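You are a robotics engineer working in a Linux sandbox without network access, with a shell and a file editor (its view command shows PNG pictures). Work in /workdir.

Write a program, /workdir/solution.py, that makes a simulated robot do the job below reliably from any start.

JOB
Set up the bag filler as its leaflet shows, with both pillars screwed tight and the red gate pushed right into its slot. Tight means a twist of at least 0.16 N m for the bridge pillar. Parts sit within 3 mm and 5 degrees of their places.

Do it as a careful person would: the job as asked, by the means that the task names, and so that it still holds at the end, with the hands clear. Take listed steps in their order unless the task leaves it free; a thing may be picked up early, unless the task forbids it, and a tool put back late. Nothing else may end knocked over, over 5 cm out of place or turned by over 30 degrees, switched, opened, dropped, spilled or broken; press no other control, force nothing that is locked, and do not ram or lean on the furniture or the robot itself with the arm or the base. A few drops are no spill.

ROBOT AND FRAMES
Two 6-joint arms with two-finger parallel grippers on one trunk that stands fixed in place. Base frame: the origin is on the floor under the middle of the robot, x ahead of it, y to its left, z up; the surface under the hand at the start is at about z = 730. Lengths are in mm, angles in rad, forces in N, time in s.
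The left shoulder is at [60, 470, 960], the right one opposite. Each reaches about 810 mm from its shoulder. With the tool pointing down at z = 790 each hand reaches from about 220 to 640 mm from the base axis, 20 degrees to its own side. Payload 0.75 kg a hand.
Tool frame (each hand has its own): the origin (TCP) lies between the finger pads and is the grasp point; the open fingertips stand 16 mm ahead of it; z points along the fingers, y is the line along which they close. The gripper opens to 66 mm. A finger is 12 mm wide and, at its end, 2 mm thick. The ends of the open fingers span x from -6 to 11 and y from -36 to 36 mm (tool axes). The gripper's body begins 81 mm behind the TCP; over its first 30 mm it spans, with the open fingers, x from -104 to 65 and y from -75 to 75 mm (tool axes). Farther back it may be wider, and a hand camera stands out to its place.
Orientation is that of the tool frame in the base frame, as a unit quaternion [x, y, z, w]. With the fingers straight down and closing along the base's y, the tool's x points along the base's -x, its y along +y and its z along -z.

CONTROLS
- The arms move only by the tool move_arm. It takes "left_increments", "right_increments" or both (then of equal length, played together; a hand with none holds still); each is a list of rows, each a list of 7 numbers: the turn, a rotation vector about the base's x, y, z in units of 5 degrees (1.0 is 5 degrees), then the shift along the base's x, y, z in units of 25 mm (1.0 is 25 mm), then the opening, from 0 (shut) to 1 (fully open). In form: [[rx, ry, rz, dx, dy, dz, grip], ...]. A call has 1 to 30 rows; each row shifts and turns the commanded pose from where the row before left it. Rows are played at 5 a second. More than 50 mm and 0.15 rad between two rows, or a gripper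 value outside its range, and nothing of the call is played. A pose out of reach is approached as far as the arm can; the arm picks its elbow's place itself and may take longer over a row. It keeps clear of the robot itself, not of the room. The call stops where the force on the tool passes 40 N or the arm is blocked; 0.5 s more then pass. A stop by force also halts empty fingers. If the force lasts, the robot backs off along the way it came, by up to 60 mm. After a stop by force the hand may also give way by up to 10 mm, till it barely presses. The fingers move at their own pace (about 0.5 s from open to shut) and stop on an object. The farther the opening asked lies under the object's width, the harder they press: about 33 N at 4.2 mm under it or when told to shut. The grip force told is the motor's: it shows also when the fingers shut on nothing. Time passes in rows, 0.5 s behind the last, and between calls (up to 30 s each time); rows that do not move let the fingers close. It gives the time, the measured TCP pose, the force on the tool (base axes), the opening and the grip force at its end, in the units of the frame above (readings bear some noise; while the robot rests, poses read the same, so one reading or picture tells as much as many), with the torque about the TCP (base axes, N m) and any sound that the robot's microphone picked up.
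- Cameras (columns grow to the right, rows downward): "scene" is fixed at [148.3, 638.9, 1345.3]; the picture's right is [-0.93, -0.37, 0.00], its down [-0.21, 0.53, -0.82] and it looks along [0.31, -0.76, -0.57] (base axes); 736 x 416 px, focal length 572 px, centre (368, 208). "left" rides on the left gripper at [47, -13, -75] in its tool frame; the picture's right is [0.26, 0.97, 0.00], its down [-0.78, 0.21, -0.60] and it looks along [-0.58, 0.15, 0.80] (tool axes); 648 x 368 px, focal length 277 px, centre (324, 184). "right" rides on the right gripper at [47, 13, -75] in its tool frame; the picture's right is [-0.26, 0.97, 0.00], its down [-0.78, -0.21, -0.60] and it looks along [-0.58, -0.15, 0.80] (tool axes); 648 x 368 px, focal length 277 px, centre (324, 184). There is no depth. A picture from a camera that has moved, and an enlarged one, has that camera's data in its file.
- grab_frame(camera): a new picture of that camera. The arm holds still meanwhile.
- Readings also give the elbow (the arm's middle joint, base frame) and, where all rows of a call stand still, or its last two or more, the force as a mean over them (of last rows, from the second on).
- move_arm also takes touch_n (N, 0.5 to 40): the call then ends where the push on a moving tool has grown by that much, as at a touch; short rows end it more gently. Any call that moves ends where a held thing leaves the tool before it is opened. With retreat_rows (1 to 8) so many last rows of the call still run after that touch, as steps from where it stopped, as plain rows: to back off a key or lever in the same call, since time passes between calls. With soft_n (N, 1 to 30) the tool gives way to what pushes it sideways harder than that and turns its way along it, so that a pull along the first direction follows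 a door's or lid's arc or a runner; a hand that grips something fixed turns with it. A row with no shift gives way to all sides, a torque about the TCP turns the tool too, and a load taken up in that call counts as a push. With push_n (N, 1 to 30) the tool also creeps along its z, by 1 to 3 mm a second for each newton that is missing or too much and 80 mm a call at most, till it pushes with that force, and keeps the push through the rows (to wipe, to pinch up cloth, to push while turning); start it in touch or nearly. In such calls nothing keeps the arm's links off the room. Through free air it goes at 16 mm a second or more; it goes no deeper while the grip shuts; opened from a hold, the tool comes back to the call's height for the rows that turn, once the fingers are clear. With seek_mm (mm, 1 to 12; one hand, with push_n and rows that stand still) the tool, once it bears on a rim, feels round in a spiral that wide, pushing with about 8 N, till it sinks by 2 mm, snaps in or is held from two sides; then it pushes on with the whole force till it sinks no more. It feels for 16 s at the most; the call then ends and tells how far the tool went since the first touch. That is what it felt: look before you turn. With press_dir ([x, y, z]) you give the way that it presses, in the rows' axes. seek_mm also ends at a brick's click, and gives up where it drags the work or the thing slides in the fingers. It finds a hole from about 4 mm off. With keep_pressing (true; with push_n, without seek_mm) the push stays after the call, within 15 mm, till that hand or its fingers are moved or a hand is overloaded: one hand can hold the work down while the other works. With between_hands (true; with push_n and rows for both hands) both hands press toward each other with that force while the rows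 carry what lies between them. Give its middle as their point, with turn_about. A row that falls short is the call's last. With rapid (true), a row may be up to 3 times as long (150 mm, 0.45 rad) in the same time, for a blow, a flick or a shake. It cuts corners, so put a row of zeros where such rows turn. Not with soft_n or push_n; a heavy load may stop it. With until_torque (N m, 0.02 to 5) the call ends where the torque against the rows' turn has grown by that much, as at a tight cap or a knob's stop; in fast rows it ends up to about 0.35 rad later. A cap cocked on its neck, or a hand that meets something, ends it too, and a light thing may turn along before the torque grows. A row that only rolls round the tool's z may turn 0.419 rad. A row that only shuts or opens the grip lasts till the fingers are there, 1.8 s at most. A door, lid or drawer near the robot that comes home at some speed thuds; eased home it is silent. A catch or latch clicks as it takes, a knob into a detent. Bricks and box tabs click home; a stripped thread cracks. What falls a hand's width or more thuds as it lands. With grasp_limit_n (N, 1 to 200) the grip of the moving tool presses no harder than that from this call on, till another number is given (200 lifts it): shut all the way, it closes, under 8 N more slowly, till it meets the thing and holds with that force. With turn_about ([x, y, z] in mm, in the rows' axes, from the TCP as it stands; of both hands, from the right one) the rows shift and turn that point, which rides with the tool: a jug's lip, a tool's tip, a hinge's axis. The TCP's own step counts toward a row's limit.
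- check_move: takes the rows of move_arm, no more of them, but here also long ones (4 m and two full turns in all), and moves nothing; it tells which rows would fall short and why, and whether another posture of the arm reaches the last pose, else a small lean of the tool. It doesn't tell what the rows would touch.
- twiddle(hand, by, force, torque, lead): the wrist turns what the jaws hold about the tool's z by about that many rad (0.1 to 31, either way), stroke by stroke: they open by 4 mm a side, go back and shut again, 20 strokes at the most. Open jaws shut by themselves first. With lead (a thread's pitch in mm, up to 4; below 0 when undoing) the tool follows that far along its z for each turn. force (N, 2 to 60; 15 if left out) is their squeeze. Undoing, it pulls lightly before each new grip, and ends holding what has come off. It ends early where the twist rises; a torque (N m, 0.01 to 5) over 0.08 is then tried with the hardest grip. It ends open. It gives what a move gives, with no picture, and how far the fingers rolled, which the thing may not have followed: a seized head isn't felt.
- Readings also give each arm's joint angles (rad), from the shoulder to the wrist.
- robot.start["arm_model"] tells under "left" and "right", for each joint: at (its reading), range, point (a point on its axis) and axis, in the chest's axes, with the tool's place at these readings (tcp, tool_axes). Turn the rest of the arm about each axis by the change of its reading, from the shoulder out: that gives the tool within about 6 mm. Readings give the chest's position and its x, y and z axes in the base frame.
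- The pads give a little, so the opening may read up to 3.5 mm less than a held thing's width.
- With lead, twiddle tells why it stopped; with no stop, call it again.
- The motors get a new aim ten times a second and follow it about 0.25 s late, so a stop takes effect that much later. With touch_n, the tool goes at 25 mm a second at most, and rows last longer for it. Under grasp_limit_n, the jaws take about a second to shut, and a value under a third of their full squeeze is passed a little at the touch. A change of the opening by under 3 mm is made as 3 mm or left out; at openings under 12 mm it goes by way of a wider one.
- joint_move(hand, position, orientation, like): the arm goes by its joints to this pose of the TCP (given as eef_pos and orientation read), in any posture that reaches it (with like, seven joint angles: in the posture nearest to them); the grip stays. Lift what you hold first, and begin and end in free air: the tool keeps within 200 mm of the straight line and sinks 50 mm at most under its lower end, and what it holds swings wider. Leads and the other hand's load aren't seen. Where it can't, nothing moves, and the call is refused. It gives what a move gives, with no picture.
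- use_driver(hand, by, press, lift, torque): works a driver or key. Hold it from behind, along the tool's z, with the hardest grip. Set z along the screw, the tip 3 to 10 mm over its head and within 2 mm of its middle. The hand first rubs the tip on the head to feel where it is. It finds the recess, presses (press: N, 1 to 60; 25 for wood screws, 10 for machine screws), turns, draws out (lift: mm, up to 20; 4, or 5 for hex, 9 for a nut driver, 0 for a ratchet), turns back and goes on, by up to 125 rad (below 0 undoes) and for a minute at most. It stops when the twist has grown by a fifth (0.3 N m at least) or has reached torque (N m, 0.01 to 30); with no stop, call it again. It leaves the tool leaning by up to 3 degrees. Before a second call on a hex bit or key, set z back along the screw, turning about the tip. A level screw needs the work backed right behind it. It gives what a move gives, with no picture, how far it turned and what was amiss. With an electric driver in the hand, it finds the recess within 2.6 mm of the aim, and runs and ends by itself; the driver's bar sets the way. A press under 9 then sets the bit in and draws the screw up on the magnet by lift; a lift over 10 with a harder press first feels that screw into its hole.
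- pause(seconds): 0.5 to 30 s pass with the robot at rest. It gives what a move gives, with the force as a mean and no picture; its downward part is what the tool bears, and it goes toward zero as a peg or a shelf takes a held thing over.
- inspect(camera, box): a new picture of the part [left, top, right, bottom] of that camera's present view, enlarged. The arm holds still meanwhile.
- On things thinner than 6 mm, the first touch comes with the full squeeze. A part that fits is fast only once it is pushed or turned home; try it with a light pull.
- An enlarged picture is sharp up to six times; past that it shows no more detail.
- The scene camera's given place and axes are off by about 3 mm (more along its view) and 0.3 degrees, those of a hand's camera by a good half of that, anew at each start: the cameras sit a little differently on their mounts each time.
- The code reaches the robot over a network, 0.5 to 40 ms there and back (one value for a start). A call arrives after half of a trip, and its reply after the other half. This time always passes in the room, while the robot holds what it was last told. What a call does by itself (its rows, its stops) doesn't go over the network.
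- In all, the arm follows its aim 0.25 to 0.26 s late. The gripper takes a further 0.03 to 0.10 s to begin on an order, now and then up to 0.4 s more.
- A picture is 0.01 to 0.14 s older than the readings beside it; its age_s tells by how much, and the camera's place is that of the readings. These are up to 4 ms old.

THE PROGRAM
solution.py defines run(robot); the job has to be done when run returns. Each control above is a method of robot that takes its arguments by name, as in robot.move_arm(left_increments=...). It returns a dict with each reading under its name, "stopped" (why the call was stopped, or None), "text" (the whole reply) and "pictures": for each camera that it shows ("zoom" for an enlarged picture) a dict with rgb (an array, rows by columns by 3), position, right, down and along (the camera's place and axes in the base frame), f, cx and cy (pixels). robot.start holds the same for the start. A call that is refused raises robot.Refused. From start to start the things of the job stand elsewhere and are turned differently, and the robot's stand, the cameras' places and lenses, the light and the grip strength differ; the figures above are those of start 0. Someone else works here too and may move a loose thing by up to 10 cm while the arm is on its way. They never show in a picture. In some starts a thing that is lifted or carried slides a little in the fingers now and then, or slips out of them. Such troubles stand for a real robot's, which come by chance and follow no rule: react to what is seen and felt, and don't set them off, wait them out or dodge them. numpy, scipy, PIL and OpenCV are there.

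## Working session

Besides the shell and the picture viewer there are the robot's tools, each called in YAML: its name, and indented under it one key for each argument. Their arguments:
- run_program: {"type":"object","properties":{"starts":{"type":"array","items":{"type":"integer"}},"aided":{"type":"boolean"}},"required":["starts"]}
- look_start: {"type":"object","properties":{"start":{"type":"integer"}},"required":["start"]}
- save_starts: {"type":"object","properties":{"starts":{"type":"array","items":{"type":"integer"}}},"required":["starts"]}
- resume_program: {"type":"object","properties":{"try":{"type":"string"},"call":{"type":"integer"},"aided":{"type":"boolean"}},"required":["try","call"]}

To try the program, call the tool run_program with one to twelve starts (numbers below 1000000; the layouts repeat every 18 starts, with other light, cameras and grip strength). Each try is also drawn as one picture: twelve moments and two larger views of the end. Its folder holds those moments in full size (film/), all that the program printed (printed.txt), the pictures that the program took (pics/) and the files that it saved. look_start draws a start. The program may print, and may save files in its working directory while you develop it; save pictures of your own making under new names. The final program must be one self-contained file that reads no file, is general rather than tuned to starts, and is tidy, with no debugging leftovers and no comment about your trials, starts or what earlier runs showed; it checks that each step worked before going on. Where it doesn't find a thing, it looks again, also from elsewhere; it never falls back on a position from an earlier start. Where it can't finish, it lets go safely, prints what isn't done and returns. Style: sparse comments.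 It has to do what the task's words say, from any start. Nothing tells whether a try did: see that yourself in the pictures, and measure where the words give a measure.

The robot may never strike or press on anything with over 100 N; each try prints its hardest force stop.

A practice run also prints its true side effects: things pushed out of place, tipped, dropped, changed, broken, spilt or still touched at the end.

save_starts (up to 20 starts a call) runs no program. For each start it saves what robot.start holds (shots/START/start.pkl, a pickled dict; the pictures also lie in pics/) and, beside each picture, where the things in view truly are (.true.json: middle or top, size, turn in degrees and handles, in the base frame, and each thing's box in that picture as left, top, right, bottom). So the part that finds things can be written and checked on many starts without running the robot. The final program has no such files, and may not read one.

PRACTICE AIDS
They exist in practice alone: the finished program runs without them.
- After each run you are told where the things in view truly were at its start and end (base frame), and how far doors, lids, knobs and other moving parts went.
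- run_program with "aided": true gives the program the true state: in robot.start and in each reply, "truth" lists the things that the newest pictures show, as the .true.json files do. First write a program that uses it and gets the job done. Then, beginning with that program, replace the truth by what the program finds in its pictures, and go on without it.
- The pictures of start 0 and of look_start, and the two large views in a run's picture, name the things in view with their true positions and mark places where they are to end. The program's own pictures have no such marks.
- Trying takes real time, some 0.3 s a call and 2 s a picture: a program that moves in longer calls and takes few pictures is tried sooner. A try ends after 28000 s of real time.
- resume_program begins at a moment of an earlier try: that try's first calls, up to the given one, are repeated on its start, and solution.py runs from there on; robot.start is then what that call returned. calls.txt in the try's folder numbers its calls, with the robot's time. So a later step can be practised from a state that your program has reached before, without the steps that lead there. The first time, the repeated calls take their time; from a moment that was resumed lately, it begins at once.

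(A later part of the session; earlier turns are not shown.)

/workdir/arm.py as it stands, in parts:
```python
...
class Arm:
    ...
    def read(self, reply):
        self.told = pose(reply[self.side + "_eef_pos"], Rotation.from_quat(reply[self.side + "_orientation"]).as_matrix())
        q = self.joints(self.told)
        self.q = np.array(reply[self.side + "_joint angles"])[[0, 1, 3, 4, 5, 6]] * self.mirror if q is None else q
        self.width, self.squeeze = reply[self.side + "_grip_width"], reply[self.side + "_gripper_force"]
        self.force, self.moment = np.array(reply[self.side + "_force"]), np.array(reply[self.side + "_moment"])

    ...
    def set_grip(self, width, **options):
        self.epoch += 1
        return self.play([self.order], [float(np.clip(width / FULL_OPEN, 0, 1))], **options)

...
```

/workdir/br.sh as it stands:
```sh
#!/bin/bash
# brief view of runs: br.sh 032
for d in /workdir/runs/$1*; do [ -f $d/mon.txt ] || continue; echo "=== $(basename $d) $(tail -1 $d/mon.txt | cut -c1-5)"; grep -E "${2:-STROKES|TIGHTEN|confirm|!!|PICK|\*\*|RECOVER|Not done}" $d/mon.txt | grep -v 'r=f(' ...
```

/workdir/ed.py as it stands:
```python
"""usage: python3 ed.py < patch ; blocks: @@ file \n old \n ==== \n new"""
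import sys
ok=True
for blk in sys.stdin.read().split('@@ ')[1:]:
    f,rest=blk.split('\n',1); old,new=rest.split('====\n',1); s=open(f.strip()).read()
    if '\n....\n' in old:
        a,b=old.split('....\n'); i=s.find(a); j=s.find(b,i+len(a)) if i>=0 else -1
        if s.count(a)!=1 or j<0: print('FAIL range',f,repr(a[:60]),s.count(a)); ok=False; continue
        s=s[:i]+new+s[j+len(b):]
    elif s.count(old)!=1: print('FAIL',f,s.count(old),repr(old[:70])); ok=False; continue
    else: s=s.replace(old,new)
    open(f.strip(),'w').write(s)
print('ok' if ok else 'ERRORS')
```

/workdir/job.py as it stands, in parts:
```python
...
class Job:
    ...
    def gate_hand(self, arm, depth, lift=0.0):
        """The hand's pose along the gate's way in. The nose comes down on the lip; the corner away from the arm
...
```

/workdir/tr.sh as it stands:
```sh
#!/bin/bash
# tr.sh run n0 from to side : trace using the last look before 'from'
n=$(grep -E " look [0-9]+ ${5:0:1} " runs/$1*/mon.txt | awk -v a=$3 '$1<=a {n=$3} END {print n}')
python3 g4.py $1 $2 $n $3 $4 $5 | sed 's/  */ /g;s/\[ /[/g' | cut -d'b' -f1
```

```bash
cd /workdir && for e in 966 1155 1241; do awk -v a=$(($e-45)) -v b=$e '$1>=a && $1<=b' runs/051_start14/mon.txt | sed 's/  */ /g;s/\[ /[/g' | grep -E "NOSE|lower|hold" | sed -E 's/(gate [0-9.]+\/[0-9]+ ){3}//; s/surp \[[^]]*\]//' | cut -c1-240 | tail -5;  ./tr.sh 051 559 $(($e-21)) $e left; done
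```

```text
 935 NOSE [-8.7 4.2 11.2 0.2 8.6 8. ] true [-7.9 5.4 10.4 9. 9. ]
 935 look 49 l [416. 2.4 885.9]  base [-0.02 0.03 0.02] SIDE1 gate 0.86/141 gate 0.85/140 gate 0.25/32 gate 0.24/31 cam 0.86/323 base 0.76/184 hold [0.24 0.28 -1.18 -0.08 2.59 -0.05]
 942 lower 7 to 1.20 reached 1.00 off [0.82 -1.14 -0.55 0.11 -0.46 0.18] F [-0.6 -0.9 5.1]
 966 NOSE [9.1 -7.6 4.1 1.2 -2.4 3.3] true [8.1 0.4 0.4 1. 10. ]
 966 look 50 l [431.5 -3.9 866.1]  base [-0.12 0.16 -0.05] SIDE1 gate 0.62/76 gate 0.25/28 gate 0.14/20 gate 0.18/43 cam 0.99/113 base 0.72/109 hold [1.62 0.28 -1.16 -0.09 -13.87 -0.07]
945 true [1.5 5.6 0.5] t 4 y 9 | pad [2.2 -4.9 5.9] rpy [0.1 8.9 8.1] d [1.6 0. 0.6] 
946 true [2.5 4.6 2.5] t 4 y 9 | pad [3.4 -5.4 8.2] rpy [0.1 9.1 8.1] d [2.6 -1.1 2.9] 
947 true [1.3 4.6 0.8] t 5 y 9 | pad [3.6 -5.2 7.7] rpy [-0. 9.5 8.1] d [1.6 0.7 -1. ] 
948 true [2.3 4.6 0.8] t 5 y 9 | pad [4.3 -6.3 7.7] rpy [-0. 9.9 8.1] d [1.2 1.7 -0.9] 
949 true [2.3 3.6 0.8] t 5 y 9 | pad [4.4 -6.3 7.4] rpy [-0.1 10.1 7.9] d [1.6 1.2 -0.7] 
950 true [2. 3.5 0.2] t 6 y 9 | pad [4.8 -6.5 8.5] rpy [-0.2 10.6 8. ] d [2.8 -0.6 3.1] 
951 true [1.7 3.5 -0.4] t 7 y 9 | pad [5.4 -6.8 9.3] rpy [-0.3 11.2 8. ] d [1.6 1.3 -1.1] 
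952 true [2. 3.5 0.2] t 6 y 9 | pad [5.5 -6.9 9.1] rpy [-0.3 11.3 7.8] d [1.6 1.5 -1.6] 
953 true [2.5 2.7 -0.4] t 7 y 11 | pad [6.9 -9.3 9.1] rpy [-0.8 11.3 8. ] d [0.3 -4. 1.2] 
954 true [2.9 2.4 0.8] t 5 y 12 | pad [7.4 -11.2 7.5] rpy [-0.8 11.3 8.2] d [-1.2 -3. -1.5] 
955 true [4.9 0.4 -0.2] t 5 y 12 | pad [9.7 -12.2 7.2] rpy [-1.1 10.9 7.9] d [0.6 -1.9 -0.6] 
956 true [5.2 0.5 0.5] t 4 y 12 | pad [9.7 -12.7 6.5] rpy [-1.3 10.9 8.2] d [-1.2 -3. -0.5] 
957 true [6.2 0.5 0.5] t 4 y 12 | pad [9.8 -12.8 5.5] rpy [-1.2 10.8 8.2] d [0.1 0.7 -0.4] 
958 true [6.2 0.5 -0.5] t 4 y 12 | pad [9.9 -12.6 5.2] rpy [-0.8 11. 8.1] d [0.3 0.4 -0.6] 
959 true [6.4 0.5 0.1] t 3 y 12 | pad [9.9 -12.7 4.9] rpy [-0.6 11.2 7.6] d [0.8 0.9 -0.6] 
960 true [6.8 1. 0.7] t 2 y 11 | pad [9.9 -11.4 3.8] rpy [-0.1 11.9 6.2] d [1.3 2.8 -0.8] 
961 true [6.9 0.3 0.7] t 2 y 10 | pad [10.7 -10.8 3.6] rpy [0.4 12.3 5.5] d [1.9 1.7 -0.3] 
962 true [6.9 0.3 -0.3] t 2 y 10 | pad [10.7 -10.8 3.3] rpy [0.4 12.8 5. ] d [1.8 1.4 -0.4] 
963 true [7. -0.3 -0.3] t 2 y 9 | pad [10.9 -9.9 3. ] rpy [0.9 13.2 3.7] d [2.2 1.8 -0.7] 
964 true [8.1 0.4 0.4] t 1 y 10 | pad [11.5 -10. 2.1] rpy [0.5 13.6 3.5] d [2.1 0.7 -0.5] 
1126 NOSE [-10.3 2.4 12.7 -0.2 9.1 7.5] true [-9.8 2.8 12.4 9. 8. ]
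1126 look 74 l [414.5 1.1 889.7]  base [0.04 0.02 0.01] SIDE1 gate 0.93/156 gate 0.93/156 gate 0.24/29 gate 0.28/64 cam 0.85/305 base 0.78/177 hold [0.04 0.43 -1.18 -0.17 0.05 -0.02]
1136 lower 6 to 1.20 reached 0.63 off [-0.3 -0.42 0.53 0.32 0.51 0.05] F [-6.6 11.7 0.2]
1155 NOSE [6.5 -3.1 1.4 0.8 1. 2.8] true [11.3 0.2 0.7 2. 5. ]
1155 look 75 l [432.7 1.4 869.7]  base [4.43 0.17 -0.26] SIDE1 gate 0.77/82 gate 0.28/30 gate 0.33/30 gate 0.27/60 cam 0.97/108 base 0.82/99 hold [0.43 0.42 -0.38 -0.21 -12.63 -0.04]
1134 true [-6.9 4.4 6.4] t 9 y 9 | pad [-3.7 -5.3 17.3] rpy [0.1 8.9 7.9] d [0.9 -0.6 -1.8] 
1135 true [-6.8 3.8 5.4] t 9 y 8 | pad [-3.3 -6. 16.6] rpy [-0. 8.9 7.7] d [0.5 0.2 -2. ] 
1136 true [-6.8 4.8 1.4] t 9 y 8 | pad [-3.2 -4.8 12.5] rpy [0.5 9.2 7.7] d [0.4 0.5 -2. ] 
1137 true [-5.8 3.8 0.4] t 9 y 8 | pad [-2.3 -5. 11. ] rpy [0.4 9.2 7.6] d [0.3 -0.3 -2.7] 
1138 true [-3.8 3.8 0.4] t 9 y 8 | pad [-0.4 -5.3 11.4] rpy [-0. 9.5 7.7] d [2.5 -1.8 2. ] 
1139 true [-1.8 1.8 0.4] t 9 y 8 | pad [1.6 -6.5 11.4] rpy [-0.3 9.6 7.7] d [1.6 0.5 -1.8] 
1140 true [0.2 1.8 0.4] t 9 y 8 | pad [3.3 -6.3 11.2] rpy [-0.4 9.5 7.5] d [1.6 1.1 -2. ] 
1141 true [1.8 1.9 0.6] t 7 y 8 | pad [4. -6.8 9. ] rpy [-0.4 10.2 7.6] d [2.1 0.2 -0.5] 
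1142 true [2. 1.5 0.2] t 6 y 9 | pad [4.2 -7.5 7.6] rpy [-0.3 10.3 7.7] d [-0.7 -2.7 -0.4] 
1143 true [4. 0.5 0.2] t 6 y 9 | pad [6.6 -8.8 8. ] rpy [-0.6 9.9 7.7] d [0.5 -1.6 0.1] 
1144 true [4.3 0.6 0.8] t 5 y 9 | pad [6.7 -8.9 6.9] rpy [-0.6 10.1 7.7] d [0.3 -2.2 -0.2] 
1145 true [5.3 -0.4 -0.2] t 5 y 9 | pad [7.5 -10. 6.2] rpy [-0.9 9.9 8. ] d [0.5 -1.6 0.3] 
1146 true [5.3 -0.4 -0.2] t 5 y 9 | pad [7.6 -10.1 6.1] rpy [-1. 9.9 8.1] d [0.1 0.7 0.4] 
1147 true [6.3 -0.4 -0.2] t 5 y 9 | pad [8.3 -9.4 6.3] rpy [-0.7 9.8 7.8] d [3.1 2.2 0.1] 
1148 true [6.4 -0. -0.2] t 5 y 8 | pad [8.7 -8.1 6.7] rpy [-0. 10.3 6.7] d [0.5 0.7 -0.7] 
1149 true [7.6 0. 0.5] t 4 y 8 | pad [9. -8. 6.] rpy [-0.2 11. 5.9] d [1.8 1.9 -1. ] 
1150 true [7.7 -0.6 0.5] t 4 y 7 | pad [9. -7.4 5.2] rpy [0. 11.5 5.1] d [1.6 1.7 -0.8] 
1151 true [8. -0.6 0.1] t 3 y 7 | pad [9.6 -7.1 4.7] rpy [-0.2 12.2 4.3] d [1.6 1.4 -0.6] 
1152 true [9. -0.2 0.1] t 3 y 6 | pad [10. -5.7 4.4] rpy [0.2 12.8 3.3] d [2. 1.9 -0.7] 
1153 true [11.3 0.2 0.7] t 2 y 5 | pad [11.9 -4.2 3.9] rpy [0.2 13.4 2.7] d [1.9 0.7 -0.6] 
1208 NOSE [-9. 3.5 9.7 0.1 8.4 7.6] true [-7.6 5.5 9. 8. 9. ]
1208 look 86 l [415.4 2.5 885.8]  base [0.03 0.01 0.05] SIDE1 gate 0.91/143 gate 0.91/143 gate 0.30/47 gate 0.32/53 cam 0.87/390 base 0.79/229 hold [0.54 0.04 -1.1 -0.14 2.57 0.04]
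1217 lower 8 to 1.20 reached -0.76 off [-0.07 -0.49 0.19 -0.04 0. 0.18] F [-1.9 2.2 3.8]
1241 NOSE [9.4 -5.2 3. 1.3 -2. 3.8] true [9.3 0.1 -0.6 1. 8. ]
1241 look 87 l [431.5 -2.1 867. ]  base [0.2 0.03 0.19] SIDE1 gate 0.70/83 gate 0.35/46 gate 0.28/34 gate 0.23/31 cam 0.99/133 base 0.69/126 hold [1.67 0.04 -1.45 -0.15 -11.67 0.01]
1220 true [-2.6 4. -0.2] t 5 y 8 | pad [-1.4 -5.5 6.6] rpy [0.3 8.9 7.4] d [1.6 0.9 -0.4] 
1221 true [-1.4 4. 0.5] t 4 y 8 | pad [-1.1 -5.1 6.2] rpy [-0.1 9.5 7.4] d [1.6 0.5 -0.1] 
1222 true [0.6 6. 0.5] t 4 y 8 | pad [1.6 -3.1 6.2] rpy [-0. 9.6 7.5] d [1.5 0.3 0.1] 
1223 true [1.9 6. 0.1] t 3 y 8 | pad [2.5 -4.3 5.2] rpy [0.1 9.3 7.9] d [2.3 -0.3 0.2] 
1224 true [1.8 5.7 0.1] t 3 y 9 | pad [2.8 -5. 4.7] rpy [0.1 9.3 8. ] d [1.5 0. 0.2] 
1225 true [1.8 4.7 0.1] t 3 y 9 | pad [3.2 -5.8 5.1] rpy [-0. 9.7 7.9] d [0.8 0.1 0.1] 
1226 true [2.8 4.7 0.1] t 3 y 9 | pad [3.2 -5.8 5.2] rpy [-0. 9.7 7.9] d [1.6 0.8 0.4] 
1227 true [2.5 4.6 0.5] t 4 y 9 | pad [3.8 -6. 5.8] rpy [-0.1 10.3 8. ] d [1.6 0.8 0.3] 
1228 true [2.4 4.2 0.5] t 4 y 10 | pad [4.2 -7.3 5.8] rpy [-0.3 10.3 8.2] d [0.5 -1.6 0. ] 
1229 true [2.4 3.2 0.5] t 4 y 10 | pad [5. -8.4 5.6] rpy [-0.7 10.2 8.3] d [0.6 -1.6 -0.1] 
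1230 true [3.3 2.9 0.5] t 4 y 11 | pad [5.9 -10. 5.9] rpy [-0.8 10. 8.4] d [0.6 -1.9 -0.1] 
1231 true [5.3 0.9 0.5] t 4 y 11 | pad [8.5 -11.7 5.8] rpy [-1.3 9.9 7.9] d [-0.3 -2. -0.8] 
1232 true [5.3 0.9 0.5] t 4 y 11 | pad [8.6 -11.7 5.6] rpy [-1.3 9.9 7.9] d [0.8 0.2 -0.1] 
1233 true [6.6 0.9 0.1] t 3 y 11 | pad [8.7 -11.4 4.8] rpy [-1.1 10.4 7.5] d [0.7 -0.5 -1. ] 
1234 true [6.9 0.3 -0.3] t 2 y 10 | pad [8.7 -11.1 3.5] rpy [-0.7 10.6 6.9] d [1.5 0.9 -0.5] 
1235 true [7.1 0.4 0.4] t 1 y 10 | pad [9.1 -10.5 2.6] rpy [-0.2 10.8 6.2] d [1.6 2.9 -0.5] 
1236 true [7. 0.7 -0.3] t 2 y 9 | pad [9.5 -9.4 2.7] rpy [0.5 11.2 5.3] d [2. 1.6 -0.1] 
1237 true [8.1 0.1 -0.3] t 2 y 8 | pad [9.9 -8.8 2.4] rpy [0.7 11.3 4.9] d [2.1 0.7 -0.2] 
1238 true [8.1 0.1 -0.3] t 2 y 8 | pad [10.6 -7.9 2.1] rpy [1.1 11.7 4.3] d [2.5 1.8 -0.6] 
1239 true [9.3 0.1 -0.6] t 1 y 8 | pad [11.4 -8.8 1.5] rpy [0.6 11.9 4.1] d [2.3 0.7 -0.4] 
```

```bash
cd /workdir && cat > nb.py <<'EOF'
import sys,re,glob,numpy as np
np.set_printoptions(precision=1,suppress=True)
for pre in sys.argv[1:]:
  for f in sorted(glob.glob('runs/%s*/mon.txt'%pre)):
    L=open(f).read().split('\n'); D=[]; side=''
    for a,b in zip(L,L[1:]):
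        m=re.search(r'NOSE \[(.*?)\] true \[(.*?)\]',a)
        if m:
            e,t=(np.array(x.split(),float) for x in m.groups())
            if -25<e[0]<-5 and abs(e[1])<9 and 5<e[2]<35 and abs(e[4]-t[3])<4 and abs(e[5])>5: D.append(np.r_[t[:3]-e[:3],t[3]-e[4],t[4]-e[5]]); side=b.split()[3]
    if D: print(f[5:-8].ljust(12),side,len(D),np.mean(D,0),np.std(D,0))
EOF
python3 nb.py 044 046 049 050 051
```

```text
044_start1   r 8 [2.5 0.7 0.2 0.1 0.1] [1.  0.7 0.9 0.3 1.2]
044_start2   r 2 [ 1.4  1.1  0.  -0.6  0.8] [0.  0.1 0.3 0.2 0. ]
044_start4   l 6 [ 1.1  0.  -0.7  0.   0.3] [0.6 0.3 0.7 0.4 0.1]
044_start5   r 2 [ 0.2  1.2  0.5 -0.  -0.4] [0.1 0.  0.5 0.  0.1]
044_start6   r 2 [ 0.7  0.8 -0.1 -0.8  0.2] [0.2 0.2 0.2 0.2 0.1]
044_start7   r 2 [-0.2 -1.2 -0.2 -0.2 -0.5] [0.5 0.2 0.  0.5 0. ]
044_start9   r 2 [ 1.3  0.3 -0.2  0.1  0.7] [0.5 0.1 0.5 0.1 0. ]
046_start10  r 2 [ 0.6  0.7  0.5  0.2 -1.4] [0.1 0.4 0.2 0.2 0.1]
046_start11  r 2 [ 0.1  0.6 -0.3 -0.1 -0.1] [0.2 0.1 0.3 0.1 0. ]
046_start12  l 2 [ 0.9  0.1  0.7 -0.4 -0.9] [0.5 0.1 0.  0.  0.1]
046_start13  r 2 [ 0.9  0.8  0.2 -0.4  0.5] [0.1 0.1 0.2 0.2 0. ]
046_start14  l 4 [ 1.   0.6 -0.  -0.5  0.7] [0.3 0.5 0.6 0.2 0.5]
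046_start15  r 2 [ 0.5  0.4  0.4 -0.5  0.8] [0.2 0.1 0.  0.1 0.1]
046_start16  r 2 [ 1.4  0.9 -0.2 -0.6  0.5] [0.  0.2 0.3 0.1 0. ]
046_start17  r 2 [ 1.1 -0.4 -0.2 -0.2  0.6] [0.3 0.1 0.2 0.3 0.1]
046_start18  r 2 [0.6 0.9 0.2 0.1 0.6] [0.1 0.1 0.3 0.  0.1]
046_start19  r 2 [0.7 2.8 0.6 0.  2.2] [0.6 0.7 0.1 0.  0.4]
046_start3   l 2 [-0.4 -1.1  0.8 -0.8 -0.6] [0.1 0.4 0.1 0.1 0.1]
046_start8   r 2 [ 0.7 -0.1 -0.3  0.  -0.5] [0.4 0.4 0.3 0.  0. ]
049_start4   l 14 [ 0.7 -0.4 -0.3  0.1 -0.1] [0.4 0.5 0.3 0.3 0.4]
050_start1   r 14 [ 0.8  0.4 -0.1  0.1 -0. ] [0.3 0.3 0.5 0.4 0.3]
051_start14  l 16 [ 1.1  0.7 -0.4 -0.3  0.6] [0.5 0.6 0.6 0.4 0.5]
```

```bash
cd /workdir && python3 ed.py <<'EOF'
@@ job.py
LANDING, DIP, ENTRY = -6.5, .15, (1, 1.6, 2.2, 2.9, 3.5, 4, 5.2, 6.5, 8, 9.5, 11, 13, 15)
====
LANDING, DIP, ENTRY = -7.0, .15, (-.5, .3, 1.1, 1.9, 2.7, 3.4, 4.6, 6, 7.5, 9, 11, 13, 15)
@@ job.py
        side = np.interp(depth, (1, 3.5, 6, 13), (4.3, -3, -3, 0)) * arm.sign
....
        dip = np.interp(depth, (LANDING, -4.5, 3.5, 9, 13, 25), (DIP, .12, .09, .055, .035, 0))
====
        side = np.interp(depth, (-.5, 2.7, 5, 12), (4, -3, -3, 0)) * arm.sign
        yaw = np.interp(depth, (3.4, 5, 8, 12, 18, 25), (.135, .11, .07, .04, .018, 0)) * arm.sign
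        roll = np.interp(depth, (-.5, 2.7, 12), (.012, -.007, 0)) * arm.sign
        dip = np.interp(depth, (LANDING, -5, 2.7, 8, 12, 25), (DIP, .12, .09, .055, .035, 0))
@@ job.py
        arm.set_grip(0, grasp_limit_n=9)
====
        arm.set_grip(0, grasp_limit_n=17)
@@ job.py
        for _ in range(10):
            A, B = (self.gate_hand(arm, d) for d in (min(depth, ENTRY[0] - 1.7), min(depth + 1.7, ENTRY[0])))
====
        for _ in range(8):
            A, B = (self.gate_hand(arm, d) for d in (min(depth, ENTRY[0] - 1.7), min(depth + 1.7, ENTRY[0])))
EOF
python3 -c "import mon"
```

```text
ok
```

resume_program:
  try: "046_start14"
  call: 559
  aided: true

```text
start 14: the program ran to its end; ended at 1432 s after 848 calls; force stops 0; side effects: none; picture: runs/052_start14/film.png
truly, at the start (base frame, mm): catch cup middle [484.0, 145.0, 758.0], turned -78.0 degrees; hopper bridge middle [324.0, -16.0, 758.0], turned 99.0 degrees; slide gate middle [406.0, 228.0, 763.0], turned -90.0 degrees; button hopper middle [540.0, -190.0, 782.0], turned -90.0 degrees; hopper cover middle [423.0, -192.0, 754.0], turned 70.0 degrees; bridge pillar middle [550.0, 215.0, 788.0], turned -90.0 degrees; bridge pillar middle [550.0, 155.0, 788.0], turned -90.0 degrees; filler board middle [450.0, 0.0, 744.0], turned -90.0 degrees; filler base middle [510.0, 0.0, 753.0], turned -90.0 degrees
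truly, at the end (base frame, mm): catch cup middle [512.0, 0.0, 774.0], turned -86.0 degrees; hopper bridge middle [508.0, 1.0, 840.0], turned -90.0 degrees; slide gate middle [493.0, 1.0, 854.0], turned -90.0 degrees; button hopper middle [542.0, -190.0, 782.0], turned -90.0 degrees; hopper cover middle [425.0, -192.0, 754.0], turned 70.0 degrees; bridge pillar middle [512.0, 69.0, 805.0], turned -99.0 degrees; bridge pillar middle [512.0, -67.0, 805.0], turned -168.0 degrees; filler base middle [512.0, 1.0, 753.0], turned -90.0 degrees; filler board middle [452.0, 0.0, 744.0], turned -90.0 degrees; bag filler leaflet middle [784.0, 11.0, 863.0], turned -101.0 degrees
```

```bash
cd /workdir && ./br.sh 052 "RESULT|!!|PICK|confirm|Trace|PUSHED" 140
```

```text
=== 052_start14 1407 
 563 PICK gate 1 left t36 w24 az0>0 to [492. 8. 836.] cost 7.4
 631 PUSHED 14 depth 41.21
 631 RESULT 0 0 0 0 depth 41.21 true [40.7 0.6 1.4 1. 1. ]
 671 PICK gate 1 left t30 w24 az0>0 to [492. 8. 836.] cost 6.2
 731 !! enter_slot Trouble the gate does not go into its slot
 731 RESULT 1.50 0 0 0 the gate does not go into its slot
 756 PICK gate 1 left t30 w24 az2>0 to [492. 9. 836.] cost 6.4
 843 PUSHED 36 depth 36.88
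 843 RESULT -1.50 0 0 0 depth 36.88 true [38.4 -0.6 -3.8 6. -1. ]
 881 PICK gate 1 left t30 w24 az0>0 to [495. 8. 836.] cost 6.7
 942 !! enter_slot Trouble the gate does not go into its slot
 942 RESULT 0 0 0 1.50 the gate does not go into its slot
 967 PICK gate 1 left t30 w24 az3>0 to [496. 9. 836.] cost 6.7
1029 !! enter_slot Trouble the gate does not go into its slot
1029 RESULT 0 0 0 -1.50 the gate does not go into its slot
1055 PICK gate 1 left t30 w24 az0>0 to [496. 9. 836.] cost 6.7
1118 !! enter_slot Trouble the gate does not go into its slot
1118 RESULT 0 0 1.20 0 the gate does not go into its slot
1143 PICK gate 1 left t30 w24 az0>0 to [496. 8. 836.] cost 6.6
1203 !! enter_slot Trouble the gate does not go into its slot
1203 RESULT 0 0 -1.20 0 the gate does not go into its slot
1228 PICK gate 1 left t30 w24 az0>0 to [497. 8. 836.] cost 6.7
1285 !! enter_slot Trouble the gate does not go into its slot
1285 RESULT 5 0 0 0 the gate does not go into its slot
1311 PICK gate 1 left t30 w24 az2>0 to [496. 9. 836.] cost 6.7
1401 PUSHED 37 depth 37.65
1405 confirm gate [-1.04 0.34 0.22 0.15 0.18 0.05] gate 0.88/43 gate 0.88/43 gate 0.88/43
```

```bash
cd /workdir && for e in $(grep -B3 DRAWN runs/052_start14/mon.txt | grep " look " | awk '{print $1}' | sed -n '2p;5p;6p'); do awk -v a=$(($e-45)) -v b=$e '$1>=a && $1<=b' runs/052_start14/mon.txt | sed 's/  */ /g;s/\[ /[/g' | grep -E "NOSE|lower|hold" | sed -E 's/(gate [0-9.]+\/[0-9]+ ){3}//; s/surp \[[^]]*\]//' | cut -c1-240 | tail -3;  ./tr.sh 052 559 $(($e-19)) $e left; done; grep -E "NOSE" runs/052_start14/mon.txt | sed 's/  */ /g;s/\[ /[/g' | awk -F'[][]' '{split($2,a," "); if (a[1]>-3 && a[1]<25) print}'
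```

```text
 704 lower 8 to 1.20 reached 0.56 off [-0.88 -0.32 -0.06 0.46 0.02 0.09] F [-7.6 12.1 1.9]
 726 NOSE [-7.4 -3.5 2.4 0.9 -1.7 2.6] true [2.2 2.4 -0.3 2. 7. ]
 726 look 21 l [424. 1.8 866.8]  base [5.37 0.06 -0.26] SIDE1 gate 0.74/98 gate 0.43/70 gate 0.15/21 gate 0.23/47 cam 0.96/95 base 0.86/74 hold [5.25 0.18 -1.46 -0.19 -15.98 0.02]
707 true [-5. 6.5 -0.8] t 6 y 9 | pad [-3.2 -4.7 7.6] rpy [0.2 9.2 7.7] d [1.3 0.6 -1.2] 
708 true [-4. 5.5 -0.8] t 6 y 9 | pad [-2.3 -4.7 7.6] rpy [0.1 9.9 7.5] d [1. 1.7 -0.3] 
709 true [-3. 5.5 -0.8] t 6 y 9 | pad [-1.4 -4.4 7.9] rpy [0.2 10. 7.4] d [1.6 0.8 -0. ] 
710 true [-2.9 5.9 -0.8] t 6 y 8 | pad [-1. -4. 7.5] rpy [0.2 10.7 7.2] d [1.5 0.8 -0.3] 
711 true [-1.6 6. -0.2] t 5 y 8 | pad [-0. -3.9 6.6] rpy [0.2 10.8 7.2] d [1.6 0.5 -0.1] 
712 true [1.4 7. -0.2] t 5 y 8 | pad [3. -1.9 7. ] rpy [0.3 10.8 7.1] d [1.6 0.5 0.3] 
713 true [1.5 7.6 0.5] t 4 y 9 | pad [3.2 -3. 6.3] rpy [0.2 10.9 7.5] d [0.7 -1.6 -0.1] 
714 true [2.4 7.2 0.5] t 4 y 10 | pad [3.7 -4. 6. ] rpy [-0.4 11.1 7.8] d [0.8 -1.6 0.2] 
715 true [2.4 6.2 -0.5] t 4 y 10 | pad [4. -5.2 5.5] rpy [-0.5 11.2 8. ] d [0.7 -1.6 0.3] 
716 true [2.7 4.3 0.1] t 3 y 10 | pad [4.3 -6.8 5.4] rpy [-0.9 11.2 8. ] d [0.7 -1.6 0.5] 
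717 true [2.7 4.3 0.1] t 3 y 10 | pad [4.4 -6.8 5.4] rpy [-0.9 11.2 8. ] d [0.3 0.7 0.2] 
718 true [2.4 4.2 0.5] t 4 y 10 | pad [4.5 -6.8 5.7] rpy [-0.6 11.4 7.5] d [1.4 1.2 -0.2] 
719 true [2.8 3.7 0.1] t 3 y 9 | pad [4.4 -6.8 5. ] rpy [-0.5 12.1 6.5] d [1.5 1.7 -0.8] 
720 true [1.9 3. 0.1] t 3 y 8 | pad [3.7 -5.3 4.3] rpy [0.2 13. 4.7] d [1.4 2.6 -0.9] 
721 true [1.9 3. 0.1] t 3 y 8 | pad [3.9 -6. 3.6] rpy [-0.1 13.2 4.4] d [1.7 1.6 -0.5] 
722 true [2.2 2.4 -0.3] t 2 y 7 | pad [3.7 -5. 2.7] rpy [0.2 14.3 3.4] d [2.1 1.9 -0.6] 
723 true [2.2 2.4 -0.3] t 2 y 7 | pad [3.6 -4.6 2.7] rpy [0.4 14.4 3. ] d [2.3 1. -0.1] 
724 true [2.2 2.4 -0.3] t 2 y 7 | pad [3.9 -4.7 2.2] rpy [0.1 14.8 2.5] d [2. 0.6 -0.3] 
1001 lower 8 to 1.20 reached 0.98 off [0.07 -0.67 -0.15 0.12 -0.11 0.06] F [-3.5 6.1 2.7]
1022 NOSE [5.6 -3.4 1.4 0.5 0.4 1.3] true [10.4 -0.1 -0.3 2. 3. ]
1022 look 61 l [431.7 4. 868.4]  base [4.68 0.17 -0.3 ] SIDE1 gate 0.68/76 gate 0.30/42 gate 0.27/54 gate 0.26/53 cam 0.97/97 base 0.80/86 hold [0.16 -0.43 -0.48 0.28 -14.93 0.06]
1003 true [-4.5 1.9 -0. ] t 8 y 8 | pad [-2.5 -7.4 10. ] rpy [-0.5 8.5 7.8] d [2.9 -2.2 2.5] 
1004 true [-4.4 1.2 -1. ] t 8 y 7 | pad [-2. -7.3 10. ] rpy [-0.3 8.7 7.5] d [1.2 2.3 -1.7] 
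1005 true [-3.8 1.3 -0.8] t 6 y 7 | pad [-2.2 -7.2 7.8] rpy [-0.1 8.9 7.3] d [1.6 1.2 -1.6] 
1006 true [-3.8 1.3 -0.8] t 6 y 7 | pad [-1.8 -6.7 7.6] rpy [0.1 9.6 7. ] d [1.6 1.2 -0.3] 
1007 true [-2.6 2.4 -0.2] t 5 y 7 | pad [-1.2 -6.3 6.6] rpy [0.3 9.7 6.8] d [1.6 1. -0.2] 
1008 true [-0.8 2.3 0.2] t 6 y 7 | pad [1.1 -5.6 8. ] rpy [0.1 10.3 6.8] d [1.6 0.8 0.4] 
1009 true [0.4 3.4 -0.2] t 5 y 7 | pad [1.5 -5.1 6.7] rpy [0.2 10.5 7.1] d [0.7 -1.6 -0.5] 
1010 true [2.6 4. 0.5] t 4 y 8 | pad [4. -5.3 5.7] rpy [-0.3 10.7 7.7] d [0.8 -1.6 0.1] 
1011 true [2.9 3. 0.1] t 3 y 8 | pad [4.2 -6.7 5. ] rpy [-0.5 10.9 7.7] d [0.7 -1.6 0.6] 
1012 true [2.9 2. 0.1] t 3 y 8 | pad [4.4 -7.3 5. ] rpy [-0.7 10.8 7.7] d [0.7 -1.6 0.9] 
1013 true [2.9 2. 0.1] t 3 y 8 | pad [4.6 -7.6 5. ] rpy [-0.7 10.8 7.7] d [0.1 1. 0.5] 
1014 true [2.9 2. 0.1] t 3 y 8 | pad [4.6 -7.6 5.1] rpy [-0.5 10.9 7.5] d [2.1 1.5 0.3] 
1015 true [2.7 1.4 0.5] t 4 y 7 | pad [4.4 -7. 5.4] rpy [-0.1 11.1 6.8] d [0.8 1.2 -0.7] 
1016 true [2.7 1.4 0.5] t 4 y 7 | pad [4.3 -6.6 5.4] rpy [-0. 12.1 5.4] d [1.7 2. -0.9] 
1017 true [3. 1.4 0.1] t 3 y 7 | pad [4.2 -6.7 4.7] rpy [-0.2 12.9 4.5] d [1.5 1.7 -1.1] 
1018 true [3. 0.8 0.1] t 3 y 6 | pad [5.3 -6.1 4.3] rpy [-0.2 14. 3.2] d [1.9 1.9 -1. ] 
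1019 true [4.1 0.2 0.1] t 3 y 5 | pad [6. -5.2 3.8] rpy [0.1 14.2 2.3] d [1.9 1.3 -1. ] 
1020 true [9.4 -0.1 -0.3] t 2 y 3 | pad [11.8 -2.4 3.2] rpy [0. 14.4 1.3] d [1.9 0.6 -0.8] 
1090 lower 8 to 1.20 reached -0.24 off [-0.05 -0.55 -0.13 -0.04 -0.17 0.09] F [0.9 -1.5 3. ]
1110 NOSE [9.8 -1.3 -12.5 -0.2 13.9 1.9] true [18.2 0.9 0.1 3. 3. ]
1110 look 73 l [441.2 5.2 868.9]  base [3.98 -0.15 -0.32] cam 0.99/111 base 0.76/109 hold [0.26 -0.06 -0.48 0.14 0.26 -0.09]
1091 true [-5.5 3.9 -0. ] t 8 y 8 | pad [-2.6 -5.6 9.4] rpy [0.3 8.5 7.8] d [1.7 -1.3 0.8] 
1092 true [-5.5 3.9 -0. ] t 8 y 8 | pad [-2.4 -5.6 9.3] rpy [0.2 8.6 7.8] d [1.4 0.4 -0.6] 
1093 true [-5.5 3.9 -1. ] t 8 y 8 | pad [-2.2 -5.7 8.8] rpy [0.2 8.6 7.8] d [1.5 0.6 0.1] 
1094 true [-4.1 3.3 -0.4] t 7 y 7 | pad [-1. -5.5 8.1] rpy [0. 9.2 7.4] d [1.6 0.5 -0.1] 
1095 true [-2.1 2.3 -0.4] t 7 y 7 | pad [0.7 -5.8 8.4] rpy [-0.1 9.2 7.4] d [1.5 0.5 0.2] 
1096 true [-1.1 2.3 0.6] t 7 y 7 | pad [1.5 -5.4 9.2] rpy [0.3 9.5 7.4] d [1.6 0.7 -0.2] 
1097 true [-1.1 2.3 -0.4] t 7 y 7 | pad [2.1 -5.5 8.1] rpy [0.2 9.5 7.2] d [1.6 0.5 -0.7] 
1098 true [0.9 2.3 -0.4] t 7 y 7 | pad [4.2 -5.6 7.9] rpy [0.2 9.6 7.3] d [0.7 -1.6 -0.1] 
1099 true [2.1 1.9 0.2] t 6 y 8 | pad [4.7 -6.9 7. ] rpy [-0.1 9.7 7.5] d [0.7 -1.6 -0.1] 
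1100 true [3.1 0.9 0.2] t 6 y 8 | pad [5.6 -8.3 6.7] rpy [-0.7 9.9 7.8] d [0.7 -1.6 0.3] 
1101 true [5.4 1. 0.8] t 5 y 8 | pad [8.1 -8.5 6.7] rpy [-0.8 9.8 7.7] d [0.7 -1.6 0.4] 
1102 true [5.4 -0. 0.8] t 5 y 8 | pad [8.4 -8.6 6.7] rpy [-0.7 9.9 7.8] d [0.5 0.2 0.1] 
1103 true [6.4 1. -0.2] t 5 y 8 | pad [9.3 -7.8 6.3] rpy [-0.6 10.1 7. ] d [1.4 1.1 -0.4] 
1104 true [7.4 0.4 0.8] t 5 y 7 | pad [9.9 -6.9 6.6] rpy [-0.2 10.6 6.3] d [1.6 1.6 -0.5] 
1105 true [7.5 0.7 -0.2] t 5 y 6 | pad [10.7 -6.1 6.3] rpy [-0.2 11.6 5.3] d [1.6 1.9 -1. ] 
1106 true [8.8 0.8 0.5] t 4 y 6 | pad [11.7 -5. 5.4] rpy [-0.1 12.4 4. ] d [1.4 1.6 -1. ] 
1107 true [11.1 0.5 0.1] t 3 y 4 | pad [13.5 -2.7 4.5] rpy [0.2 13.2 2.8] d [1.9 1.9 -0.8] 
1108 true [14.2 0.9 0.1] t 3 y 3 | pad [16.2 -1.8 4.2] rpy [-0. 13.4 2.1] d [1.9 1.2 -0.5] 
1109 true [18.2 0.9 0.1] t 3 y 3 | pad [20.2 -0.7 4.3] rpy [-0.4 13.5 1.7] d [3.2 -1.4 3.2] 
 617 NOSE [14.5 0.1 0.2 1.2 0.9 2.8] true [14.4 0.5 -0.3 2. 4. ]
 807 NOSE [9. -2.3 1.1 0.3 1. 1.9] true [14.4 0.9 -0.3 2. 3. ]
 935 NOSE [7. -5.2 1.7 0.2 -0.4 2.2] true [11.3 -0.8 -0.3 2. 5. ]
1022 NOSE [5.6 -3.4 1.4 0.5 0.4 1.3] true [10.4 -0.1 -0.3 2. 3. ]
1110 NOSE [9.8 -1.3 -12.5 -0.2 13.9 1.9] true [18.2 0.9 0.1 3. 3. ]
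1196 NOSE [6. -3.3 1.6 1.3 -3.3 2.9] true [10.3 0.8 -2.3 2. 6. ]
1364 NOSE [16.1 0.2 -0.2 0.6 1.8 1.6] true [16.4 0.3 -0.3 2. 2. ]
```

```bash
cd /workdir && python3 - <<'EOF'
import cv2,pickle,numpy as np
a=cv2.imread('/workdir/runs/052_start14/o061.jpg'); b=cv2.imread('/workdir/runs/052_start14/o060.jpg')
print(a.shape); h,w=a.shape[:2]
cv2.imwrite('/workdir/tmp/a.png',np.vstack([cv2.resize(x[:h*6//10,w//6:w*5//6],None,fx=1100/(w*2/3),fy=1100/(w*2/3)) for x in (b,a)]))
EOF
```

```text
(368, 648, 3)
```

View /workdir/tmp/a.png

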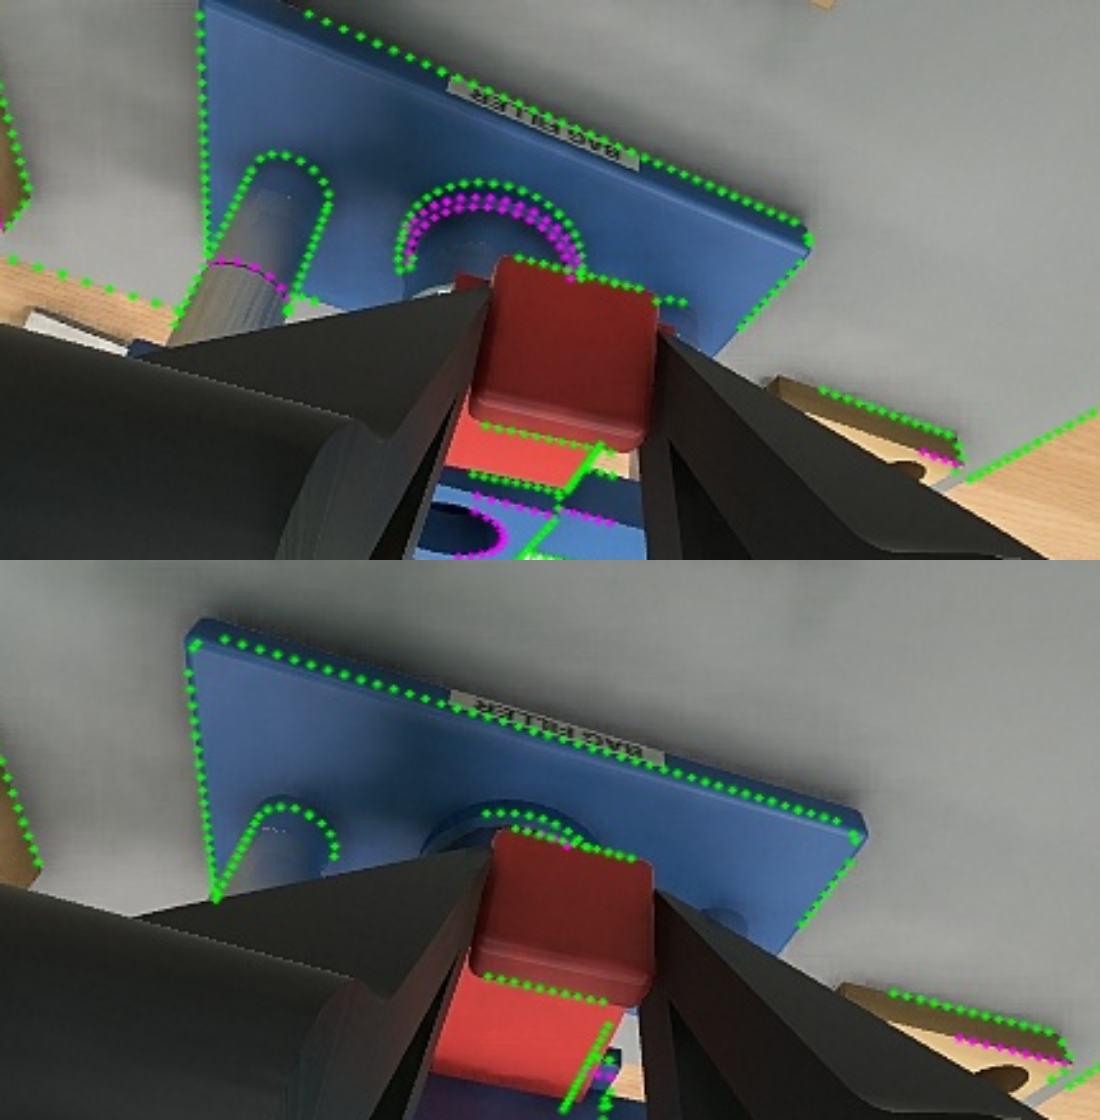

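```bash
cd /workdir && cat > bm.py <<'EOF'
import sys,re,glob,numpy as np
for pre in sys.argv[1:]:
  for f in sorted(glob.glob('runs/%s*/mon.txt'%pre)):
    out=[]; st=0
    for a in open(f):
        if 'STATE' in a: st+=1
        m=re.search(r'look (\d+) (\w).* base \[(.*?)\]',a)
        if m:
            d=np.array(m.group(3).split(),float)
            if np.hypot(*d[:2])>2: out.append('s%d #%s%s (%.1f %.1f %.1f)'%(st,m.group(1),m.group(2),*d))
    print(f[5:-8].ljust(12),' '.join(out)[:220])
EOF
python3 bm.py 044 046
```

```text
044_start1   s0 #5r (0.0 3.0 0.1) s1 #7l (0.1 -3.1 0.1) s5 #106r (2.4 -0.8 -1.2) s5 #123r (3.4 0.2 0.4) s5 #127r (-2.7 -0.4 -1.4) s5 #128r (-2.1 1.2 1.4)
044_start2   
044_start4   s0 #5r (-0.0 2.4 0.0) s5 #94l (4.2 -0.0 0.0) s5 #97l (-3.7 -0.1 -0.2) s5 #108l (4.9 -0.3 0.1) s5 #115l (-4.5 0.1 -0.1)
044_start5   
044_start6   
044_start7   s0 #5r (-0.1 2.3 0.3)
044_start8   
044_start9   
046_start10  
046_start11  s3 #29l (-2.0 -0.8 -0.3)
046_start12  s1 #5r (0.0 3.1 0.1)
046_start13  s1 #5r (-0.0 2.4 0.1)
046_start14  s1 #5r (-0.4 2.4 0.4) s6 #100l (5.2 -0.2 -0.3) s6 #101l (-5.3 0.3 0.3) s6 #112l (3.6 0.2 -0.2) s6 #113l (-3.6 -0.5 0.2) s6 #114l (3.0 0.1 -0.1)
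046_start15  s1 #5r (0.9 3.5 0.2)
046_start16  
046_start17  
046_start18  
046_start19  s1 #5r (0.3 2.8 -0.1)
046_start3   s6 #78l (3.8 -0.0 0.1)
046_start8   
```

```bash
cd /workdir && grep -E "look|board" runs/046_start12/mon.txt | head -12 | sed 's/  */ /g;s/\[ /[/g' | cut -c1-190;  grep -E "look|board" runs/046_start15/mon.txt | head -12 | sed 's/  */ /g;s/\[ /[/g' | cut -c1-190; python3 - <<'EOF'
import cv2,pickle,numpy as np
a=cv2.imread('/workdir/runs/046_start12/o005.jpg'); b=cv2.imread('/workdir/runs/046_start12/o004.jpg')
cv2.imwrite('/workdir/tmp/a.png',np.vstack([cv2.resize(x,None,fx=1.6,fy=1.6) for x in (b,a)]))
EOF
```

```text
 6 board [401.64 6.18 739. ] -0.08 base 0.74/102 cam 0.64/303 base 0.74/102 cam 0.29/130 base 0.68/93 cam 0.64/303 base 0.68/93 cam 0.29/131
 8 look 1 l [266.8 200.6 986.3] surp [-3.95 3.77 -3.23 -2.01 1.77 1.23] base [-0.05 -0.03 0.01] cam 0.86/273 base 0.79/38
 10 look 2 l [404.2 197.7 992. ] surp [1.86 -0.08 3.33 -0.42 -0.1 -0.32] base [0.09 0.06 0. ] cam 0.83/164 base 0.75/78
 12 look 3 l [290.4 66.7 985.1] surp [-0.33 1.54 -2.48 0.45 0.35 -0.22] base [0.04 -0.02 -0. ] cam 0.71/242 base 0.74/144
 15 look 4 r [291.6 -47.1 992.5] surp [-0.42 6.55 3.24 2.66 1.76 -0.74] base [0.03 -0.01 0. ] cam 0.78/245 base 0.78/156
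 17 look 5 r [269.7 -183.5 986.9] surp [-0.67 0.86 -1.31 0.05 0.08 -0.17] base [0. 3.1 0.14] cam 0.76/185 base 0.62/29 base 0.91/42
 19 look 6 r [401.6 -183.7 989.6] surp [0.1 0.02 0.14 0.13 0. 0.06] base [0.02 -0.06 -0.04] cam 0.78/164 base 0.87/104
 22 look 7 l [473.5 275.3 902.6] surp [0.71 3.38 0.87 0.15 -0.81 0.6 ] base [0. 0. 0.] cam 0.33/45 cam 0.87/115 base 0.56/20
 25 look 8 l [500.9 224.7 852.5] surp [0.54 1.27 -0.22 0.15 -0.12 -0.11] base [0.06 -0.04 -0.06] cam 0.80/104 base 0.72/63
 27 look 9 l [502. 222.4 808.3] surp [-0.24 -0.65 0.76 0.21 -0.04 0.03] base [0. 0. 0.] cam 0.92/109 base 0.00/0 base 1.00/7
 33 look 10 l [500.3 222.8 840.1] surp [0.34 0.44 -0.17 0.14 -0.04 -0.08] base [0.06 -0.08 -0.02] pillar 0.94/135 pillar 0.93/134 pillar 0.94/135 pillar 0.47/59 pillar 0.54/70 cam 0.80/93 ba
 40 look 11 l [461.1 -55.4 858.9] surp [0.04 0.58 -0.71 0.18 0.07 -0.06] base [0. 0. 0.] pillar 0.92/131 pillar 0.92/131 pillar 0.92/131 pillar 0.42/53 pillar 0.52/65 cam 0.91/120 base 0.78/
 6 board [448.47 -94.62 739. ] 0.05 base 0.71/96 cam 0.74/345 base 0.70/95 cam 0.29/132 base 0.62/84 cam 0.74/346 base 0.61/83 cam 0.29/131
 8 look 1 l [314.9 97.3 986.4] surp [-2.06 2.05 -3.19 0.68 -2.03 1.35] base [-0.69 -1.77 -0.27] cam 0.82/188 base 0.62/28 base 0.89/39
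 10 look 2 l [441.4 105.2 987.8] surp [-0.76 2.16 0.7 0.15 0.04 0.01] base [0.15 -0.03 -0.01] cam 0.84/162 base 0.88/67
 13 look 3 r [340.6 -34.8 986.4] surp [3.04 0.06 -1.04 -3.23 -1.34 0.7 ] base [0.08 0.2 0.02] cam 0.81/294 base 0.70/125
 15 look 4 r [338.6 -154.7 989.3] surp [-1.36 -0.96 -1.19 -0.1 0.2 0.33] base [0.02 0.25 -0. ] cam 0.82/261 base 0.76/148
 17 look 5 r [319.7 -283.2 989. ] surp [2.04 -0.14 -0.99 0.03 0.35 0.38] base [0.88 3.46 0.19] cam 0.81/216 base 0.59/29 base 0.83/40
 19 look 6 r [447.6 -286.2 987.6] surp [-0.71 0.72 0.3 0.15 0.44 0.15] base [0.15 -0.06 0.02] cam 0.71/129 base 0.81/79
 22 look 7 l [522.1 137.9 911.5] surp [1.5 -2.71 -0.43 0.42 0.1 -0.22] base [-0.02 -0.13 0.02] cam 0.82/142 base 0.71/81
 25 look 8 l [547.3 122.2 853. ] surp [0.33 -0.4 0.37 0.11 0.01 -0.02] base [-0.03 -0.05 -0. ] cam 0.82/114 base 0.72/47
 27 look 9 l [548.8 121.2 808.4] surp [0.81 -0.61 0.38 0.21 0.22 -0.05] base [0. 0. 0.] cam 0.93/141 base 1.00/20
 31 look 10 l [548.6 122.2 840.3] surp [0.04 -0.15 0.07 0.02 -0.01 -0.02] base [-0.04 -0.07 0.01] pillar 0.99/133 pillar 0.99/133 pillar 0.98/132 pillar 0.56/79 pillar 0.55/77 cam 0.86/127 b
 37 look 11 l [389.5 -4.7 842.5] surp [-1.93 1.11 -0.34 -0.04 0.22 -0.11] base [0. 0. 0.] pillar 0.94/126 pillar 0.95/127 pillar 0.95/127 pillar 0.48/69 pillar 0.50/71 cam 0.94/154 base 0.58
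```

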